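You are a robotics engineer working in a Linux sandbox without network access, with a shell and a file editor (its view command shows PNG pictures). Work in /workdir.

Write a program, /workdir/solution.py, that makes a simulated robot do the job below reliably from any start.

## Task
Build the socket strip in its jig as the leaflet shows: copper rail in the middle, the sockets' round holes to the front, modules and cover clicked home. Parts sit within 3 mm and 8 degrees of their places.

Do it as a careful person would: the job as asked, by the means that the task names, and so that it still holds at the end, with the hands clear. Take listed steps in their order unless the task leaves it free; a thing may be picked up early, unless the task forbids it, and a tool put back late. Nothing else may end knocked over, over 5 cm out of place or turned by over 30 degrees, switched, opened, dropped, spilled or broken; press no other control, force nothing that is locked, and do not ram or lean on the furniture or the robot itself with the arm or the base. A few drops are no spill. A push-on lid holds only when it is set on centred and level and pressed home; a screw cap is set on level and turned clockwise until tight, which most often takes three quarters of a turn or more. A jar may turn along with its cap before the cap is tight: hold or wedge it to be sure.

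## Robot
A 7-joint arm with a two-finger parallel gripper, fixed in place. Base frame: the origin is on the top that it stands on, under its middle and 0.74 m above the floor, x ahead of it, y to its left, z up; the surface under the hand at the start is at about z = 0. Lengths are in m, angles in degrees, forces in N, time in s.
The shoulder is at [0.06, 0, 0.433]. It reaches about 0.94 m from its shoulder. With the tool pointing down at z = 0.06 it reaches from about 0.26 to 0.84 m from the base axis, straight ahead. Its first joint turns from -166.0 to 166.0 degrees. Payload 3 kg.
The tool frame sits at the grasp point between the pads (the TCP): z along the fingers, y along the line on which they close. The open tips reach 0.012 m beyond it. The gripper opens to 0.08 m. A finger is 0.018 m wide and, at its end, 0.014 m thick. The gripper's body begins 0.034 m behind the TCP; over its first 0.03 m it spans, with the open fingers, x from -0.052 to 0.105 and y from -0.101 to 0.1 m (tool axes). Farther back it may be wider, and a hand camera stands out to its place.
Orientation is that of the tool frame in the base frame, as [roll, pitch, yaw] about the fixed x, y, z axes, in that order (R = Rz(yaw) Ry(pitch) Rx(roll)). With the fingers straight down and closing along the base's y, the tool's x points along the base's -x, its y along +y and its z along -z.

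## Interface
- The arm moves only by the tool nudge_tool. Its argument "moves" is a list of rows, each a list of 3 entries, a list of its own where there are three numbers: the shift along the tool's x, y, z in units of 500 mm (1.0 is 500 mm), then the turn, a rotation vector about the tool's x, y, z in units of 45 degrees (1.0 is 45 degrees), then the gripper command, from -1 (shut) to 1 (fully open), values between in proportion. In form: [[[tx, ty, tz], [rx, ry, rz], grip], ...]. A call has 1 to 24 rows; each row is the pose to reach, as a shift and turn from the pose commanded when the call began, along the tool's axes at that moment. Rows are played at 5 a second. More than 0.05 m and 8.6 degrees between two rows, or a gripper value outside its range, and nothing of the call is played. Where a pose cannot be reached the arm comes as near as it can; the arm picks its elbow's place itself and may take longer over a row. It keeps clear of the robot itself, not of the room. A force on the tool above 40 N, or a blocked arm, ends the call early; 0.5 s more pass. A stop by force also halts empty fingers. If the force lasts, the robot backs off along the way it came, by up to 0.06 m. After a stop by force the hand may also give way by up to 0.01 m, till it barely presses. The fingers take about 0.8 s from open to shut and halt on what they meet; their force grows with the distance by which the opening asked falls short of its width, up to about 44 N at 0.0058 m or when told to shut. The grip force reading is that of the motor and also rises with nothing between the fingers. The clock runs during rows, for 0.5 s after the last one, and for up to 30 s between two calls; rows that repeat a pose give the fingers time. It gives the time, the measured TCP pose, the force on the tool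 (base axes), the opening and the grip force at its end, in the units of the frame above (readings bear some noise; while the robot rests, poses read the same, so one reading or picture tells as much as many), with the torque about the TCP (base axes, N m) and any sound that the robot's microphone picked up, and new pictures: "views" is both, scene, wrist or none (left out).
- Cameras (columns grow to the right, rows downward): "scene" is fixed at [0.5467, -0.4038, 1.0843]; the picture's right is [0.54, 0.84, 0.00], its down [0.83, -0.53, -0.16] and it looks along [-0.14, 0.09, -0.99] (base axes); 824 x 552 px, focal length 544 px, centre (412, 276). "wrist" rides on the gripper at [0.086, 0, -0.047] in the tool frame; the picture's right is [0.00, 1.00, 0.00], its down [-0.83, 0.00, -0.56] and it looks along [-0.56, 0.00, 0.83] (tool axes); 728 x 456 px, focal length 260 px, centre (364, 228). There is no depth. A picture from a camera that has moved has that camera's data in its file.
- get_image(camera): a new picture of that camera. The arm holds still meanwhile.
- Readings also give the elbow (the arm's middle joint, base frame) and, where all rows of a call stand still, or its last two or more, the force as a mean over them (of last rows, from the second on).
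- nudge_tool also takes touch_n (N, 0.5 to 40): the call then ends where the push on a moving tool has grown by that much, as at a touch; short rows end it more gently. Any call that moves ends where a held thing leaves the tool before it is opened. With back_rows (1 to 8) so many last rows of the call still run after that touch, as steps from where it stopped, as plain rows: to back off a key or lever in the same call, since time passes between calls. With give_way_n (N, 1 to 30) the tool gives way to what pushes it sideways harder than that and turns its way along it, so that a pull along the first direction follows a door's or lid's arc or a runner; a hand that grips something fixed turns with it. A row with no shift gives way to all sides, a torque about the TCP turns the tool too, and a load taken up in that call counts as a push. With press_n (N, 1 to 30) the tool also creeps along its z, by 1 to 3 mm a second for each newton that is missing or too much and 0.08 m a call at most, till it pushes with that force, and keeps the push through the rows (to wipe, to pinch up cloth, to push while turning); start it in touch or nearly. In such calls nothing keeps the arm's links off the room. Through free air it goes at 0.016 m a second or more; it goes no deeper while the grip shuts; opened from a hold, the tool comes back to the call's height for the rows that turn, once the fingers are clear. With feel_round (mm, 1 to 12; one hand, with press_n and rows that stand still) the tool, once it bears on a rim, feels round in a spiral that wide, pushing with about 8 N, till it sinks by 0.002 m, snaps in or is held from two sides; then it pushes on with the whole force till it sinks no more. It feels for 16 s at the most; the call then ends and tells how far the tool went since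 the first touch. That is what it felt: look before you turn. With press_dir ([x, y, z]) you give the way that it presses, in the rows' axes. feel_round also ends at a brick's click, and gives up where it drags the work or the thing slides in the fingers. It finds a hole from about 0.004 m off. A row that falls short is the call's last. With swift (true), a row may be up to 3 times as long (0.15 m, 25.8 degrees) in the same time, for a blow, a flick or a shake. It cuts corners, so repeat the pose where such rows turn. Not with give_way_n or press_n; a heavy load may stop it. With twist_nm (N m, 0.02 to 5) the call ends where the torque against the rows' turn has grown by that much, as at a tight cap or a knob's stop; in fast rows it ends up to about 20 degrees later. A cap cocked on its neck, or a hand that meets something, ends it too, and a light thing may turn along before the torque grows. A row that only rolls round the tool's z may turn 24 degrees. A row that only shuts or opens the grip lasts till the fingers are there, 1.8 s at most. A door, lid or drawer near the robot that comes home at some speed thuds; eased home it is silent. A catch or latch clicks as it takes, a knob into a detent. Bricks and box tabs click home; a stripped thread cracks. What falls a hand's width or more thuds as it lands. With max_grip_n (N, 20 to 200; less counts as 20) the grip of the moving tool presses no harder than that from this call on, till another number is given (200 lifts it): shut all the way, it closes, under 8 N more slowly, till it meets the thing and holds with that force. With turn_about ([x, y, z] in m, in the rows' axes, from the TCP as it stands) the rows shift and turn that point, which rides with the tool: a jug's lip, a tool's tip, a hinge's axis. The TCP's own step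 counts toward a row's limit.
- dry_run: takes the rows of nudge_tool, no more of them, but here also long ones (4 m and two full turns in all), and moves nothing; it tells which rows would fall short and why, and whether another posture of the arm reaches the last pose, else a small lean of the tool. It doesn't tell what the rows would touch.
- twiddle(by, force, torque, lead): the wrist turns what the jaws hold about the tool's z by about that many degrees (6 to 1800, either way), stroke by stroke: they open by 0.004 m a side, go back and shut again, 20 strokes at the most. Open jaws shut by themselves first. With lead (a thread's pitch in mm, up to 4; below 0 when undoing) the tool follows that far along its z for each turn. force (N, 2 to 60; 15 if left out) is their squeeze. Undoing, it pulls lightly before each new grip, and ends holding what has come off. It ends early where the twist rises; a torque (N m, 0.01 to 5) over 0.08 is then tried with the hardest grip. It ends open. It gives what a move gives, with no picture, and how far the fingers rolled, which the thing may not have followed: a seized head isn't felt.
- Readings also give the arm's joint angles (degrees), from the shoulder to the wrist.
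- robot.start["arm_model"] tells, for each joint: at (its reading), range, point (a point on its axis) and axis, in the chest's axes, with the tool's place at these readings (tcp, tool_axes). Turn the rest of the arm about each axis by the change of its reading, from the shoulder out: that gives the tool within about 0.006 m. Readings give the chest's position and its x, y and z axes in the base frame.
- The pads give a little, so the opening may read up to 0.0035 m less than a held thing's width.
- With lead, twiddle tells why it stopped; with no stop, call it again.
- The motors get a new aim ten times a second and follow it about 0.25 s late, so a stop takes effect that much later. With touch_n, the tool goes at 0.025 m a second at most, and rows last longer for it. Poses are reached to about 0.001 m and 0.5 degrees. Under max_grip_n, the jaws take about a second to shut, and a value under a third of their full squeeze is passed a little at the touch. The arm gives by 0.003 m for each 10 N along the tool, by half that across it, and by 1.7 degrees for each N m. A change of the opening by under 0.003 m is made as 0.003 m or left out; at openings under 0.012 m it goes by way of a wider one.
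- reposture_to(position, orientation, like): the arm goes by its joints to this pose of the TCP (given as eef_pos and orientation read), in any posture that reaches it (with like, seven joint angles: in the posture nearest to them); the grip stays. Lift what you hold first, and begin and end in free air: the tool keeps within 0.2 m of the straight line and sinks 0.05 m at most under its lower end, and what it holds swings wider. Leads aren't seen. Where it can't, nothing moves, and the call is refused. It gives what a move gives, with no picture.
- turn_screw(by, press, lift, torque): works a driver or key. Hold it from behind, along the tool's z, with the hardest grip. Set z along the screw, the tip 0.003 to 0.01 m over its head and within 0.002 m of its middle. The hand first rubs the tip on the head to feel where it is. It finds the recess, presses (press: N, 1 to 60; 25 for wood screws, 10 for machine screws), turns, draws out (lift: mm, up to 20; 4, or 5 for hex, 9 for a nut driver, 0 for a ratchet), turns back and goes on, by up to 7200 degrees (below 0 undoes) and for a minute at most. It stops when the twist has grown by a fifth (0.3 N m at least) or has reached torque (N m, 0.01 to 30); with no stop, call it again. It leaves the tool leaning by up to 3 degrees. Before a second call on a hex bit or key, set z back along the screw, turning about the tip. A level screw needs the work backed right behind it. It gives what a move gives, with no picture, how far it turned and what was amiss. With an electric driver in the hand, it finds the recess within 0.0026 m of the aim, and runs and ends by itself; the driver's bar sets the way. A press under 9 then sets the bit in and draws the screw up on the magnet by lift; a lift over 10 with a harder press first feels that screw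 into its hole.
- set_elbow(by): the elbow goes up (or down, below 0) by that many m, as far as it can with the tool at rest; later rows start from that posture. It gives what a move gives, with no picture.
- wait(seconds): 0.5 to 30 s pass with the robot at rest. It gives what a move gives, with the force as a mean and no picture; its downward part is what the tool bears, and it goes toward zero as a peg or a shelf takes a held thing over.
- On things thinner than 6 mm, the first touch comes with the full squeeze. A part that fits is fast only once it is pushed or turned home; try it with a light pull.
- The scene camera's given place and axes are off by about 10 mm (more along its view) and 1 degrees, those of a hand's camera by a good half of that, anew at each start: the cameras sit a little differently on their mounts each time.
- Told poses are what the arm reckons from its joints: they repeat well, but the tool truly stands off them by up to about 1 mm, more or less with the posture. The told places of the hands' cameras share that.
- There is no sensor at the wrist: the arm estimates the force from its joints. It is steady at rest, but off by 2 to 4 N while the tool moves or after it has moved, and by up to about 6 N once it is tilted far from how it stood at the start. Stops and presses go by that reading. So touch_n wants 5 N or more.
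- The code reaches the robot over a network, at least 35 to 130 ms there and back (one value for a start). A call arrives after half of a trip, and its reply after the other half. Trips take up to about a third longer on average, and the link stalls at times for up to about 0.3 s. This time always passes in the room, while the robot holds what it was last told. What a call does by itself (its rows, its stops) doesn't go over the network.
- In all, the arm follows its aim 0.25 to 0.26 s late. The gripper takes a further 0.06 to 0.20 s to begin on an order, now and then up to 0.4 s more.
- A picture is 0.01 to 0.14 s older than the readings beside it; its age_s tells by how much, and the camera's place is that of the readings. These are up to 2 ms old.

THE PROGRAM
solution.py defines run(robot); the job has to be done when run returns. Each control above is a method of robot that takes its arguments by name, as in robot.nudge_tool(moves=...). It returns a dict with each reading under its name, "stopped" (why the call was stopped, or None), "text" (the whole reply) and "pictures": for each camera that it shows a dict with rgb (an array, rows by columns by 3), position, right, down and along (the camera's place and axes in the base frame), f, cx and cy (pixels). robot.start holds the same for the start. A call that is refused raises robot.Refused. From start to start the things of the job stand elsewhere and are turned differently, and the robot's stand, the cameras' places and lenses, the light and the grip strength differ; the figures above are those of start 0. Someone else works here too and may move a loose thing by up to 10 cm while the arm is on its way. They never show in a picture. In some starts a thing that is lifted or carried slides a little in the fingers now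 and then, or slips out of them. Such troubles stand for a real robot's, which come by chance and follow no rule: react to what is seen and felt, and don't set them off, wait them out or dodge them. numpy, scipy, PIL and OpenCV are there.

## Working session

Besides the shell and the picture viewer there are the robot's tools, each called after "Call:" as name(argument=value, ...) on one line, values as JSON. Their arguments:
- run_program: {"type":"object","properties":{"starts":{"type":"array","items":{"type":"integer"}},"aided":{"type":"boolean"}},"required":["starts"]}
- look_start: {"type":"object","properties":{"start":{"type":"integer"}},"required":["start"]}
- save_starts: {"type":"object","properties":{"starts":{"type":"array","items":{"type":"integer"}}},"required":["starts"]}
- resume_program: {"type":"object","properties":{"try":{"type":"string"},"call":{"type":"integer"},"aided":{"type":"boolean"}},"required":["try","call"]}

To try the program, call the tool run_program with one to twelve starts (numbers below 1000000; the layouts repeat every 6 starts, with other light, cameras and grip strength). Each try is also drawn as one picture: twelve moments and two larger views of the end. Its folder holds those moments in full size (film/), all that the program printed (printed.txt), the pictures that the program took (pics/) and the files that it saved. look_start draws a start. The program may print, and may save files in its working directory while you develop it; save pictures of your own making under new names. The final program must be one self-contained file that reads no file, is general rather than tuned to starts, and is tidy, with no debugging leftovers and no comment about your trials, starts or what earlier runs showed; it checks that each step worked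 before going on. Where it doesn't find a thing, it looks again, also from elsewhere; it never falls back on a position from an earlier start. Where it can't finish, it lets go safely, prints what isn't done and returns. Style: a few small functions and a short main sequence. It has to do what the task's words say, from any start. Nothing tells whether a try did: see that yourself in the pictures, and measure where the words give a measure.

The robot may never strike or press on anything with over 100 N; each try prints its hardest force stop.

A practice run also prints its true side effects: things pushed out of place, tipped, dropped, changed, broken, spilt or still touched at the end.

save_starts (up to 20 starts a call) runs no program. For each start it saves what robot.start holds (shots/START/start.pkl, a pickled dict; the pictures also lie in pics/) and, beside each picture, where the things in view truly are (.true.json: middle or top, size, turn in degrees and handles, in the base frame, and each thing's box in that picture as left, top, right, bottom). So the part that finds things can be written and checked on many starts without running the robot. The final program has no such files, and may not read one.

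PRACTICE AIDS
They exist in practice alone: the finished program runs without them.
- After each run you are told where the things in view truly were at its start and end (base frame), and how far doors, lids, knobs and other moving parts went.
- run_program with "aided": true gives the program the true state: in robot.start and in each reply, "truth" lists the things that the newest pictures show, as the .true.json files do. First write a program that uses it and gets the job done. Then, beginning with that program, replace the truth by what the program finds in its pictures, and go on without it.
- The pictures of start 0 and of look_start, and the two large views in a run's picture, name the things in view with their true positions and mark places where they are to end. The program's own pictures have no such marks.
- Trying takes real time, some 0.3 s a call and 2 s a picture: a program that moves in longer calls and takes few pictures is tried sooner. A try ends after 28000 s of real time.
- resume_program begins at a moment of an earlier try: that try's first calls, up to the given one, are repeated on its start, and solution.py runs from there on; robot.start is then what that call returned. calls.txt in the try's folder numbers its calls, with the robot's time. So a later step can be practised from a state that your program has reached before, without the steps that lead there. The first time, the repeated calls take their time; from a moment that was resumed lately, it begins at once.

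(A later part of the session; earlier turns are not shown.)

```bash
cd /workdir; cat src/b_model.py src/b_parts.py src/c_view.py src/d_search.py
```

```text
# ---------------------------------------------------------------- shapes, in mm

def box(x0, x1, y0, y1, z0, z1):
    return np.sort([[x0, y0, z0], [x1, y1, z1]], axis=0).astype(float)


def block(length, width, z0, z1, x=0.0, y=0.0):
    return box(x - length / 2, x + length / 2, y - width / 2, y + width / 2, z0, z1)


def outline(length, width, z, x=0.0, y=0.0, bright=0):
    """The four edges of a level rectangle. bright: 1 if it is lighter than its
    surroundings, -1 if darker, 0 if that depends on the light."""
    corners = [(x + a * length / 2, y + b * width / 2, z) for a, b in ((-1, -1), (1, -1), (1, 1), (-1, 1))]
    return [(corners[i - 1], corners[i], bright) for i in range(4)]


def ring(radius, z, x=0.0, y=0.0, bright=0):
    angles = np.linspace(0, 2 * np.pi, 13)
    corners = np.c_[x + radius * np.cos(angles), y + radius * np.sin(angles), np.full(13, z)]
    return [(a, b, bright) for a, b in zip(corners, corners[1:])]


def wires(solid, floor=True):
    """The edges of a box; those of its floor can be left out."""
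    (x, y, _), (length, width, _) = solid.mean(axis=0), solid[1] - solid[0]
    top, bottom = (outline(length, width, z, x, y) for z in solid[::-1, 2])
    return top + [(a[0], b[0], 0) for a, b in zip(top, bottom)] + (bottom if floor else [])


def corners_of(solid):
    return np.array(list(itertools.product(*solid.T)))


def hidden(points, eye, solids, pose):
    """Which points lie behind one of the boxes as seen from the eye."""
    start = apply(inverse(pose), points)[:, None]
    ray = apply(inverse(pose), eye) - start + 1e-12
    near, far = np.sort([(solids[:, 0] + 0.3 * MM - start) / ray, (solids[:, 1] - 0.3 * MM - start) / ray], axis=0)
    return (np.maximum(near.max(axis=2), 0) < np.minimum(far.min(axis=2), 1)).any(axis=1)


class Shape:
    """Boxes that fill space and hide things, and points along the edges that a camera sees.
    A line on a round surface comes with that surface's normal: it is an edge only when seen from the side.
    The edges of a hollow shape are hidden only by its walls."""

    def __init__(self, solids, edges, walls=None):
        self.solids, self.walls = np.array(solids) * MM, np.array(walls or solids) * MM
        self.bounds = np.array([self.solids[:, 0].min(axis=0), self.solids[:, 1].max(axis=0)])
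        rows = []
        for start, end, bright, *normal in edges:
            run = np.subtract(end, start)
            count = int(np.clip(np.linalg.norm(run) / 2, 1, 40))
            rows += [np.r_[(start + run * (i + 0.5) / count) * MM, unit(run), normal or [0, 0, 0], bright]
                     for i in range(count)]
        self.points, self.tangents, self.normals, bright = np.split(np.array(rows), [3, 6, 9], axis=1)
        self.bright = bright[:, 0]

    def shows(self, eye, pose):
        """Which edge points show from the eye."""
        eye = apply(inverse(pose), eye)
        sideways = np.abs((unit(eye - self.points) * self.normals).sum(axis=1)) < 0.26
        return sideways & ~hidden(self.points, eye, self.walls, np.eye(4))

    def lowest(self, pose):
        return min(apply(pose, corners_of(solid))[:, 2].min() for solid in self.solids)

    def resting(self, pose):
        """A pose, raised or lowered until the shape's lowest corner is on the table."""
        return shift(z=-self.lowest(pose)) @ pose


def gap(solids, pose, others):
    """A lower bound on the distance from some boxes to other (boxes, pose); below 0 where they overlap."""
    least = np.inf
    for boxes, frame in others:
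        relative = inverse(pose) @ frame
        theirs = relative[:3, :3].T
        axes = unit(np.vstack([np.eye(3), theirs, np.cross(np.eye(3)[:, None], theirs).reshape(9, 3) + 1e-6])).T
        apart = np.abs((apply(relative, boxes.mean(axis=1)) - solids.mean(axis=1)[:, None]) @ axes)
        extents = (np.ptp(solids, axis=1) @ np.abs(axes))[:, None] + np.ptp(boxes, axis=1) @ np.abs(theirs @ axes)
        least = min(least, (apart - extents / 2).max(axis=2).min())
    return least


# ---------------------------------------------------------------- the kit, in mm; each origin is under the middle

SIDES = (-1, 1)
RAILS, FLAT = ("copper", "brass"), "flat rail"
BAYS = (-35.5, 10.5, 56.5, 102.5)  # the sockets' places along the shell
CLIPS = (-93.4, -69, -23, 23, 69, 93.4)  # the clips' places along a rail
POCKETS = {  # place along the shell, length and width
    "boot": (-153, 18, 22), "switch": (-126.5, 22, 30), "breaker": (-99.5, 20, 28),
    "surge": (-76.5, 14, 38), "charger": (147.5, 23, 38),
}


def jig_shape():
    """The origin is on top of the plate. Each guide is chamfered towards the shell."""
    guides = [(block(40, 10.2, 0, 4, 135 * a, 34.8 * b), block(40, 8.4, 4, 7, 135 * a, 35.7 * b))
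              for a in SIDES for b in SIDES]
    guides += [(block(10.2, 14.2, 0, 4, 173.8, 19.8 * b), block(8.4, 14.2, 4, 7, 174.7, 19.8 * b)) for b in SIDES]
    stop = block(10.2, 54, 0, 4, -173.8), block(8.4, 54, 4, 7, -174.7)
    edges = outline(398.5, 93, 0)
    for foot, top in guides + [stop]:
        edges += wires(foot)[8:] + wires(top)[:4]
    bolts = [block(8, 8, 0, 3, 189.5 * a, 38 * b) for a in SIDES for b in SIDES]
    return Shape([*stop, block(398.5, 93, -8, 0), *itertools.chain(*guides), *bolts], edges)


def shell_shape():
    solids = [block(336, 58, 0, 3), block(17, 22, 0, 4, 176.5)]
    edges = outline(335.7, 58, 7.8) + outline(17, 22.2, 4, 176.5)[1:] + outline(328, 46.5, 12.3, bright=-1)[1::2]
    edges += outline(328, 44, 7.8, bright=-1)[::2]
    for side in SIDES:
        solids += [box(-168, 168, 23.3 * side, 29 * side, 0, 8), box(-165, 165, 23.3 * side, 26 * side, 0, 13),
                   block(4, 58, 0, 8, 166 * side)]
        for x in (-62, 129):
            solids += [block(5.2, 7.2, 0, 11, x, 7.5 * side)]
            edges += outline(5.2, 7.2, 11, x, 7.5 * side, 1)[::2] + outline(5.2, 9.9, 9.5, x, 7.5 * side, 1)[1::2]
        for x in np.arange(-58.5, 126, 46):
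            edges += outline(3.3, 4, 11.9, x, 21.5 * side, 1)[::2]
    for x, length, width in POCKETS.values():
        edges += outline(length + 4.75, width + 4.75, 10, x, 0, 1) + outline(length + 0.55, width + 0.55, 9, x, 0, -1)
        solids += [wall for side in SIDES for wall in (block(length + 4, 2, 0, 9, x, side * (width / 2 + 1.3)),
                                                       block(2, width + 4, 0, 9, x + side * (length / 2 + 1.3)))]
    return Shape(solids, edges)


def cover_shape():
    body = block(335, 57.4, 0, 30)
    windows = [(-126.5, 15, 23.8), (-99.5, 11, 11), (-76.5, 6.3, 6.3), (147.5, 19.4, 32.4)]
    windows += [(x, 38.4, 38.2) for x in BAYS]
    edges = [edge for x, *size in windows for edge in outline(*size, 31, x, 0, -1) + outline(*size, 28, x, 0, 1)]
    walls = [wall for a in SIDES for wall in (block(335, 2, 0, 30, 0, 27.7 * a), block(2, 57.4, 0, 30, 166.5 * a))]
    return Shape([body], wires(body) + edges, [*walls, block(335, 57.4, 28, 30)])


def rail_shape():
    edges = outline(195, 1.2, 13)[1::2] + outline(195, 4.4, 0.6)[1::2]
    for x, side in itertools.product(CLIPS, SIDES):
        corners = [(x + dx, 2.2 * side, z) for dx, z in ((-4, 1), (-4, 12.6), (4, 12.6), (4, 1))]
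        edges += [(a, b, 0) for a, b in zip(corners, corners[1:])]
    return Shape([block(195, 1.2, 0, 13)], edges)


def flat_rail_shape():
    """A rail on its side, its foot towards +y."""
    edges = [((-97.5, 6.5, z), (97.5, 6.5, z), 0) for z in (0, 4.4)]
    edges += [((a + 4, y, z), (b - 4, y, z), 0) for a, b in zip(CLIPS, CLIPS[1:])
              for y, z in ((-6.15, 2.8), (5.3, 4.4))]
    for x in CLIPS:
        corners = [(x + dx, y, 4.4) for dx, y in ((-4, 5.3), (-4, -6.65), (4, -6.65), (4, 5.3))]
        edges += [(a, b, 0) for a, b in zip(corners, corners[1:])]
    return Shape([block(195, 12.4, 0, 2.8)], edges)


def rack_shape():
    bars = [box(57 * a, 67 * a, y0, y1, 6, 12) for a in SIDES for y0, y1 in ((-27, -3), (3, 27), (-39, -33), (33, 39))]
    return Shape([*bars, block(180, 84, 0, 6)], outline(179.7, 83.7, 5.8) + [e for bar in bars for e in wires(bar)])


def module_shape(length, width, height, cap, marks):
    body = block(length, width, 0, height)
    return Shape([body, cap], wires(body) + marks)


def socket_shape():
    """A tunnel for the rails runs through its foot."""
    body, tunnel = block(43.7, 45.6, 0, 31.5), wires(block(43.7, 40.2, 0, 14))
    edges = wires(body, floor=False) + outline(43.7, 45.6, 0)[1::2] + tunnel[:8] + tunnel[9::2]
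    edges += outline(35.7, 35.6, 35.6) + ring(2.75, 35.8, 0, -7.85, -1)
    edges += [edge for side in SIDES for edge in outline(2.1, 7.9, 35.8, 6.3 * side, 4.5, -1)]
    return Shape([body, block(35.7, 35.7, 31, 35.6)], edges)


def boot_shape(length=17.5, width=21.3, tip=-35):
    """It is soft, and takes another shape between the pads."""
    normals = [np.array([0, np.cos(angle), np.sin(angle)]) for angle in np.linspace(0, 2 * np.pi, 13)]
    root, mouth = (np.multiply(normals, [0, width / 21.3, 1]) * radius + (x, 0, 16.5)
                   for x, radius in ((-9, 7.4), (tip, 4.7)))
    tail = [(start, end, 0, *normal) for start, end, normal in zip(root[1:], mouth[1:], normals[1:])]
    rim = [(a, b, 0) for a, b in zip(mouth, mouth[1:])]
    return module_shape(length, width, 27.6, block(25, width / 3, 13, 20, -21.5), tail + rim)


SHAPES = {
    "jig": jig_shape(), "rack": rack_shape(), "shell": shell_shape(), "cover": cover_shape(),
    "copper": rail_shape(), "brass": rail_shape(), FLAT: flat_rail_shape(),
    "leaflet": Shape([box(-210, 210, 0, 100, -6, 0), box(-210, 210, 100, 300, -6, 0)], outline(420, 300, 0, 0, 150, 1)),
    "charger": module_shape(22.6, 37.3, 31.7, block(17.7, 30, 31, 35.5),
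                            outline(17.7, 30, 35.6)
                            + outline(12.3, 5, 35.7, 0, -8, -1) + outline(12.3, 5, 35.7, 0, 8, -1)),
    "surge": module_shape(13.7, 37.5, 30.7, block(4, 4, 30, 35), ring(2.55, 34.8, bright=1)),
    "switch": module_shape(21.4, 29.3, 31.5, block(14.5, 23.3, 31, 38.2),
                           outline(14.5, 23.3, 38.2) + outline(14.5, 23.3, 31.7)),
    "breaker": module_shape(19.8, 27.7, 30.8, block(8.5, 8.5, 30, 38.5),
                            ring(5, 38.3, bright=-1) + ring(5, 30.8, bright=-1)),
    "socket": socket_shape(), "boot": boot_shape(),
}
RESTS = {  # how things stand whose origin isn't on the table
    "jig": shift(z=8 * MM), "leaflet": shift(z=5.3 * MM) @ turn(x=60), **dict.fromkeys(RAILS, shift(z=6 * MM)),
}
GREY, BLACK, RED = (0, 180, 0, 0.25, 0.6, 9), (0, 180, 0, 0.5, 0, 0.65), (0, 13, 0.5, 1, 0.3, 9)
PAINTS = {  # hue and its tolerance, least and most saturation, least and most brightness against the picture's median
    "rack": BLACK, "shell": GREY, "cover": GREY, "leaflet": GREY, "boot": (0, 180, 0, 0.5, 0, 0.42),
    "socket": (216, 22, 0.35, 1, 0.2, 9), "charger": (23, 10, 0.55, 1, 0.3, 9), "breaker": (46, 12, 0.58, 1, 0.3, 9),
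    "surge": (125, 22, 0.38, 1, 0.2, 9), "switch": RED, "jig": RED,
    "copper": (15, 15, 0.45, 1, 0.3, 9), "brass": (46, 12, 0.5, 1, 0.3, 9),
}
MODULES = ("socket", *POCKETS)
WITH_BUTTON = ("switch", "breaker")
LIES = [np.eye(4), turn(y=90), turn(x=90), turn(x=-90), turn(y=-90), turn(x=180)]  # upright, on a side, upside down
TUMBLES = [*LIES[:4], LIES[5], turn(y=-27)]  # also propped up at one end
ROLLS = [turn(x=roll) for roll in (0, 20, -20, 40, -40, 90, -90, 180)]  # how the cover may come to lie
TWO_WAY = ("rack", "charger", "surge", "switch", "breaker", *RAILS)  # the same after half a turn
TWINS = {  # other poses in which a thing looks nearly the same
    "socket": [turn(z=yaw) for yaw in (90, 180, 270)], **dict.fromkeys(("shell", "cover", "boot", FLAT), [turn(z=180)]),
}
STAND = MM * np.array([  # what the arm itself stands on: a round foot, a plate, and the arm's base
    *[block(220 * np.cos(angle), 220 * np.sin(angle + np.pi / 12), 0, 67) for angle in np.arange(6) * np.pi / 12],
    box(-198, 148, -132, 216, 67, 103), box(-55, 102, -112, 0, 103, 150), box(-45, 102, -95, 0, 150, 215),
    box(-15, 132, -72, 72, 103, 520),
])
GRIP_HEIGHTS = {"shell": 14, "copper": 20.5, "brass": 20.5, "socket": 30, "charger": 28, "surge": 28, "switch": 28,
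                "breaker": 28, "boot": 26, "cover": 28, FLAT: 12.6}
STEPS = [  # the leaflet's order, with each part's place in the shell (the shell's own is in the jig)
    ("shell", 0, 0, 0), ("copper", 33.5, 0, 4), ("brass", 33.5, 15, 4), ("brass", 33.5, -15, 4),
    *[("socket", x, 0, 4) for x in BAYS],
    *[(kind, POCKETS[kind][0], 0, 4) for kind in ("charger", "surge", "switch", "breaker", "boot")], ("cover", 0, 0, 8),
]


# ---------------------------------------------------------------- pictures and pose fitting

CAMERA = shift(0.086, 0, -0.047) @ turn(y=-34.23) @ turn(z=90)  # in the tool's frame
OPPONENT = np.float32([[1 / 3, 1 / 3, 1 / 3], [0.8, -0.8, 0], [0.4, 0.4, -0.8]])


def nudged(pose, change):
    """A pose changed along and about its own axes (mm and degrees)."""
    return pose @ shift(*change[:3] * MM) @ turn(*change[3:])


def fingers(opening, tips=13):
    """The boxes that the two fingers fill, in the tool's frame."""
    gape = opening / 2 / MM
    sections = (10, 0, 15, -9, tips), (12, 1, 22, -22, -9), (13, 1, 30, -60, -22)
    return MM * np.array([box(-half, half, side * (gape + inner), side * (gape + outer), z0, z1)
                          for side in SIDES for half, inner, outer, z0, z1 in sections])


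class View:
    """A picture of the wrist camera. mount is the correction of the camera's told pose."""

    def __init__(self, picture, opening, mount):
        self.rgb = picture["rgb"].astype(np.float32)
        self.colour = cv2.GaussianBlur(self.rgb @ OPPONENT.T, (0, 0), 0.6)
        self.focal, self.centre = picture["f"], np.array([picture["cx"], picture["cy"]]) - 0.5
        self.told = shift(*picture["position"])
        axes = np.transpose([picture[axis] for axis in ("right", "down", "along")])
        self.told[:3, :3] = Rotation.from_matrix(axes).as_matrix()
        self.tool = self.told @ inverse(CAMERA)
        self.opening, self.mount = opening, mount

    @property
    def camera(self):
        return nudged(self.told, self.mount)

    def project(self, points):
        local = apply(inverse(self.camera), points)
        return local[..., :2] / np.maximum(local[..., 2:], 1e-3) * self.focal + self.centre

    def on_level(self, pixels, z):
        """The points at height z that these pixels show."""
        camera, flat = self.camera, (np.asarray(pixels) - self.centre) / self.focal
        rays = flat @ camera[:3, :2].T + camera[:3, 2]
        return camera[:3, 3] + rays * (z - camera[2, 3]) / np.minimum(rays[..., 2:], -1e-3)

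    def sees(self, points, things=(), margin=4):
        """Which points are in the picture, and not behind the fingers or one of the things."""
        pixels = self.project(points)
        seen = ((pixels > margin) & (pixels < 2 * self.centre - margin)).all(axis=1)
< truncated lines 287-348 >
..., places, normals, _ in matches])

    for reach in reaches:
        matches = edge_matches(shape, nudged(frame, change[:6]) @ local, views, things, reach)
        if sum(len(match[1]) for match in matches) < 12:
            return pose, 0.0
        contrast = np.concatenate([match[4] for match in matches])
        change = change + robust_step(misses, change, spread, contrast, reach)
        share = np.mean(contrast * np.exp(-misses(change) ** 2))
    return nudged(frame, change[:6]) @ local, share


# ---------------------------------------------------------------- finding things

ON_TABLE, ANYHOW = (8, 8, 0, 0, 0, 4), (8, 8, 4, 2, 2, 4)  # freedoms for fit


def blurred(image, sigma):
    return cv2.GaussianBlur(np.float32(image), (0, 0), sigma)


def tint(rgb):
    """A colour apart from its brightness."""
    level = np.log(rgb + 5)
    return level - level.mean(axis=-1, keepdims=True)


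def painted(view, kind):
    """Which pixels have the colour of a kind of thing."""
    hue, tolerance, palest, richest, darkest, lightest = PAINTS[kind]
    hues, saturations, values = cv2.split(cv2.cvtColor(blurred(view.rgb, 0.7), cv2.COLOR_RGB2HSV))
    values /= np.median(values)
    return ((np.abs((hues - hue + 180) % 360 - 180) <= tolerance) & (saturations >= palest) & (saturations <= richest)
            & (values >= darkest) & (values <= lightest))


def grain(view, sigma, things, level):
    """Strength and direction of the edges round each pixel, as the square of a complex number.
    The edges of the fingers and of known things that stand above a level are left out."""
    across, down = (cv2.Sobel(view.colour, cv2.CV_32F, *axis, scale=1 / 8) for axis in ((1, 0), (0, 1)))
    field = ((down - 1j * across) ** 2).sum(axis=2) / ((across ** 2 + down ** 2).sum(axis=2) + 4 ** 2)
    coarse = np.mgrid[2:field.shape[1]:4, 2:field.shape[0]:4].T
    free = view.sees(view.on_level(coarse.reshape(-1, 2), level + MM), things, margin=0).reshape(coarse.shape[:2])
    field *= cv2.erode(cv2.resize(np.float32(free), field.shape[::-1]), np.ones((3, 3)))
    return np.pad(blurred(field.real, sigma) + 1j * blurred(field.imag, sigma), 1)


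def sampled(field, pixels):
    """The values at some pixels of an image that has been given a blank border."""
    columns, rows = np.moveaxis(np.clip(pixels + 1.5, 0, np.array(field.shape[::-1]) - 1).astype(int), -1, 0)
    return field[rows, columns]


def agreement(view, field, points, tangents):
    """How well each row of edge points follows the edges in a picture."""
    pixels = view.project(points)
    along = (view.project(points + tangents * MM) - pixels) @ [1, -1j]
    return (sampled(field, pixels) * np.exp(2j * np.angle(along))).real.mean(axis=1)


def distinct(pairs, spots, distance, count):
    """The first few pairs of a spot's and a yaw's number that aren't near an earlier one, or its half turn."""
    kept = []
    while len(pairs) and len(kept) < count:
        spot, yaw = pairs[0]
        kept.append((spot, yaw))
        apart = np.linalg.norm(spots[pairs[:, 0]] - spots[spot], axis=1) > distance
        pairs = pairs[apart | ((pairs[:, 1] - yaw + 3) % 36 > 6)]
    return kept


def slid_to_end(view, pose):
    """A held rail's pose, slid along it to where its colour ends against the grey shell."""
    side = np.sign(apply(inverse(pose), view.camera[:3, 3])[0])
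    places = np.arange(65, 135, 0.1)
    places = places[view.sees(apply(pose, np.outer(places, [side * MM, 0, 0])), margin=1)]
    line = np.outer(places, [side * MM, 0, 0])
    foot = np.array([view.project(apply(pose @ shift(y=y * MM), line)) for y in (-1, 0, 1)])
    red, _, blue = cv2.remap(blurred(view.rgb, 0.8), np.float32(foot), None, cv2.INTER_CUBIC).mean(axis=0).T
    warmth = np.log((red + 10) / (blue + 10))
    rough = places[np.argmax(np.cumsum(np.clip(warmth - np.median(warmth[-30:]) - 0.2, -0.15, 0.15)))]
    end = places[np.argmin(np.gradient(red - blue) * (np.abs(places - rough) < 1))]
    return pose @ shift((end - 97.5) * side * MM)


class Thing:
    """form is the thing's kind, except for a rail that lies on its side.
    failed lists the grasps that the hand didn't get to where the thing lies now."""

    def __init__(self, kind, pose):
        self.kind, self.form, self.pose, self.failed = kind, kind, pose, []
        self.in_hand = self.origin = None
        self.seated = self.lost = self.hunted = False

    @property
    def shape(self):
        return SHAPES[self.form]


class Scene:
    """The things that have been found, the colour of the table under them, and the share of a thing's edges that
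    has to be seen in this light for it to count as found. vacant lists places for small parts, lane for the cover."""

    def __init__(self):
        self.things, self.vacant, self.lane, self.bench, self.enough = [], [], [], None, 0.4

    def all(self, kind):
        return [thing for thing in self.things if thing.kind == kind]

    def solids(self, *left_out):
        """The (boxes, pose) of everything whose place is known."""
        return [(STAND, np.eye(4))] + [(thing.shape.solids, thing.pose) for thing in self.things
                                       if thing not in left_out and not thing.lost]

    def spots(self, view, thing, anchor, pitch, radius):
        """Places near a thing's last one that have its colour, with table round about."""
        breadth = np.ptp(thing.shape.solids[0], axis=0)[:2].min() * view.focal / (view.camera[2, 3] - anchor[2])
        bare = np.zeros(view.rgb.shape[:2], bool)
        if self.bench is not None:
            bare = np.linalg.norm(tint(blurred(view.rgb, 1)) - self.bench, axis=2) < 0.08
        likely = blurred(painted(view, thing.kind) & ~bare, max(0.3 * breadth, pitch / 2))[::pitch, ::pitch] > 0.15
        if self.bench is not None and not thing.lost:
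            likely &= blurred(bare[::pitch, ::pitch], max(breadth, 10) / pitch) > 0.1
        spots = view.on_level(np.argwhere(likely)[:, ::-1] * pitch, anchor[2])
        spots = spots[np.linalg.norm((spots - thing.pose[:3, 3])[:, :2], axis=1) < radius]
        return spots[view.sees(spots, self.solids(thing))]

    def guesses(self, view, thing, rest, radius):
        """The poses, lying in one way on the table, that agree best with a picture."""
        shape, body = thing.shape, thing.shape.solids[0]
        anchor = apply(rest, np.r_[body.mean(axis=0)[:2], body[1, 2]])
        pitch = int(max(2, np.linalg.norm(np.ptp(shape.bounds, axis=0)) * view.focal / view.camera[2, 3] / 45))
        spots = self.spots(view, thing, anchor, pitch, radius)
        if not len(spots):
            return []
        shown = shape.shows([0, 0, 1], rest)
        swing = 45 if thing.kind == "leaflet" else 180
        turns = np.array([turn(z=yaw_of(thing.pose) + yaw) @ shift(*-anchor) @ rest for yaw in range(-swing, swing, 5)])
        points = np.array([apply(pose, shape.points[shown]) for pose in turns])
        tangents = shape.tangents[shown] @ turns[:, :3, :3].transpose(0, 2, 1)
        field = grain(view, 0.7 * pitch, self.solids(thing), rest[2, 3])
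        pairs = np.indices((len(spots), len(turns))).reshape(2, -1).T
        for samples, kept in ((16, 8000), (160, 2000)):
            some = np.linspace(0, shown.sum() - 1, samples).astype(int)
            scores = [agreement(view, field, spots[spot, None] + points[:, some][yaw], tangents[:, some][yaw])
                      for spot, yaw in (part.T for part in np.array_split(pairs, len(pairs) * samples // 10 ** 5 + 1))]
            pairs = pairs[np.argsort(-np.concatenate(scores))[:kept]]
        apart = 0.3 * np.ptp(shape.bounds, axis=0)[:2].min()
        return [shift(*spots[spot]) @ turns[yaw] for spot, yaw in distinct(pairs, spots, apart, 4)]

    def shine(self, rail, pose, metal, views):
        """The share of a rail's length that shows a metal's colour where no other thing accounts for it."""
        spine = apply(pose, np.linspace([-0.09, 0, 0], [0.09, 0, 0]) + [0, 0, 0.85 * rail.shape.bounds[1, 2]])
        others = [(solids + np.outer(SIDES, [0, 2.5, 1]) * MM, frame) for solids, frame in self.solids(rail)]
        pixels = [view.project(spine[view.sees(spine, others)]).astype(int).T for view in views]
        coloured = sum(painted(view, metal)[rows, columns].sum() for view, (columns, rows) in zip(views, pixels))
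        return coloured / max(1, sum(view.sees(spine).sum() for view in views))

    def plausible(self, thing, pose, views):
        """Whether a thing can lie at a pose; a lost rail mustn't be taken for one of the others."""
        if gap(thing.shape.walls[:4 if thing.kind == "cover" else None], pose, self.solids(thing)) < -4 * MM:
            return False
        return not (thing.lost and thing.kind in RAILS) or self.shine(thing, pose, thing.kind, views) > 0.25

    def best_fit(self, thing, poses, views, freedom=ON_TABLE):
        """Fits a thing from several poses, then from the winner's twins. Gives the best pose and its share.
        It counts against a pose if it is sunk into the table; a tie goes to the twin most like the last pose."""
        def best(starts):
            fits = [fit(thing.shape, start, views, freedom, self.solids(thing)) for start in starts]
            fits.sort(key=lambda result: -round(result[1] + 30 * min(0, thing.shape.lowest(result[0])), 3))
            return next((result for result in fits if self.plausible(thing, result[0], views)), (thing.pose, 0.0))

        pose, share = best(poses)
        if share > 0.25:
            twins = [pose] + [pose @ twin for twin in TWINS.get(thing.form, ())]
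            pose, share = best(sorted(twins, key=lambda twin: -twin[:3, 0] @ thing.pose[:3, 0]))
        if thing.form in TWO_WAY and pose[:3, 0] @ thing.pose[:3, 0] < 0:
            pose = pose @ turn(z=180)
        return pose, share

    def evidence(self, thing, pose, views):
        """The mean share of a thing's edges in the views that show it. The arm's errors may shift each a little."""
        shares = [fit(thing.shape, pose, [view], (2, 2, 0, 0, 0, 0.5), self.solids(thing), (4, 2.5, 1.5, 1.5))[1]
                  for view in views]
        return sum(shares) / max(1, np.count_nonzero(shares))

    def find(self, thing, views, radius):
        """Looks for a thing within a radius of its pose, and corrects the pose if it is found.
        Unless a match is clear, up to four views are searched for a better one."""
        results = []
        for view in views:
            guesses = self.guesses(view, thing, RESTS.get(thing.kind, np.eye(4)), radius)
            guesses = [fit(thing.shape, guess, [view], ON_TABLE)[0] for guess in guesses]
            pose, share = self.best_fit(thing, guesses + [thing.pose] * (thing in self.things), views)
            results.append((pose, share and self.evidence(thing, pose, views)))
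            pose, share = max(results, key=lambda result: result[1])
            strict = thing.kind == "leaflet" or len(results) < min(4, len(views))
            if share > self.enough * (1.35 if strict else 1):
                thing.pose = pose
                return True
        return False

    def patches(self, thing, views):
        """The likeliest few free places round which all views show a thing's colour."""
        breadth, others = np.ptp(thing.shape.solids[0], axis=0).min(), self.solids(thing)
        places = np.mgrid[-300:300:4, -300:300:4, 10:64:5].reshape(3, -1).T * MM + thing.pose[:3, 3] * [1, 1, 0]
        fills = []
        for view in views:
            size, paint = breadth * view.focal / view.camera[2, 3], painted(view, thing.kind)
            fills.append(sampled(np.pad(blurred(paint, size / 3) - blurred(paint, size) / 2, 1), view.project(places)))
        best = np.argsort(-np.maximum(fills, 0).sum(axis=0))[:6000]
        places, fills = places[best], np.array(fills)[:, best]
        seen = np.array([view.sees(places, others) for view in views])
        scores = np.where(seen, fills, 1).min(axis=0) + (fills * seen).mean(axis=0) - (seen.sum(axis=0) < 2)
        core, kept = np.array([block(0.6, 0.6, -0.3, 0.3)]) * breadth, []
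        for place in places[np.argsort(-scores)]:
            if len(kept) < 4 and all(np.linalg.norm(place - other) > 15 * MM for other in kept):
                kept += [place] * int(gap(core, shift(*place), others) > 0)
        return kept

    def grope(self, thing, views):
        """Fits a module that may lean anyhow: turned every way at the patches
        of its colour (a switch has that on its button), then by quarter turns from the best fit."""
        def best(frames, middle):
            starts = [fit(thing.shape, frame @ shift(*-middle), views[:3], (6, 6, 6, 15, 15, 15), self.solids(thing),
                          (12, 9, 6, 4), frame)[0] for frame in frames]
            return self.best_fit(thing, starts, views, (8,) * 6)

        chance, middles = np.random.default_rng(len(views)), thing.shape.solids.mean(axis=1)
        results = [best([shift(*place) @ turn(*spin) for place in self.patches(thing, views) for spin
                         in Rotation.random(20, chance).as_rotvec(degrees=True)], middles[int(thing.kind == "switch")])]
        for _ in range(3):
            frame = max(results, key=lambda result: result[1])[0] @ shift(*middles[0])
            results.append(best([nudged(frame @ turn(*spin), chance.normal(size=6) * np.repeat([2, 7], 3))
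                                 for spin in Rotation.create_group("O").as_rotvec(degrees=True)], middles[0]))
        return max(results, key=lambda result: result[1])

    def recover(self, thing, views):
        """Looks for a lost thing; it may have fallen onto others, and onto its side."""
        tumbles = TUMBLES if thing.kind in MODULES else ROLLS if thing.kind == "cover" else LIES[:1]
        levels = (0, 11) if thing.kind in MODULES else (0, 12, 28) if thing.kind == "cover" else (0, 7, 13, 20)
        results = []
        for thing.form in (thing.kind, FLAT) if thing.kind in RAILS else (thing.kind,):
            rests = [shift(z=level * MM) @ thing.shape.resting(tumble) for tumble in tumbles for level in levels]
            guesses = [guess for rest in rests for guess in self.guesses(views[0], thing, rest, 0.4)]
            results.append((*self.best_fit(thing, guesses, views, ANYHOW), thing.form))
        if thing.kind in MODULES and len(views) > 3:
            pose, share = self.grope(thing, views)
            results.append((pose, 0.9 * share, thing.form))
        pose, share, thing.form = max(results, key=lambda result: result[1])
        if share > self.enough:
            thing.pose, thing.lost = pose, False
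        return not thing.lost

    def learn_bench(self, view, jig):
        """Takes the table's colour from a band round the jig."""
        band = apply(jig.pose, Shape(jig.shape.solids, outline(440, 130, -8)).points)
        columns, rows = view.project(band[view.sees(band)]).astype(int).T
        self.bench = np.median(tint(view.rgb[rows, columns]), axis=0)
```

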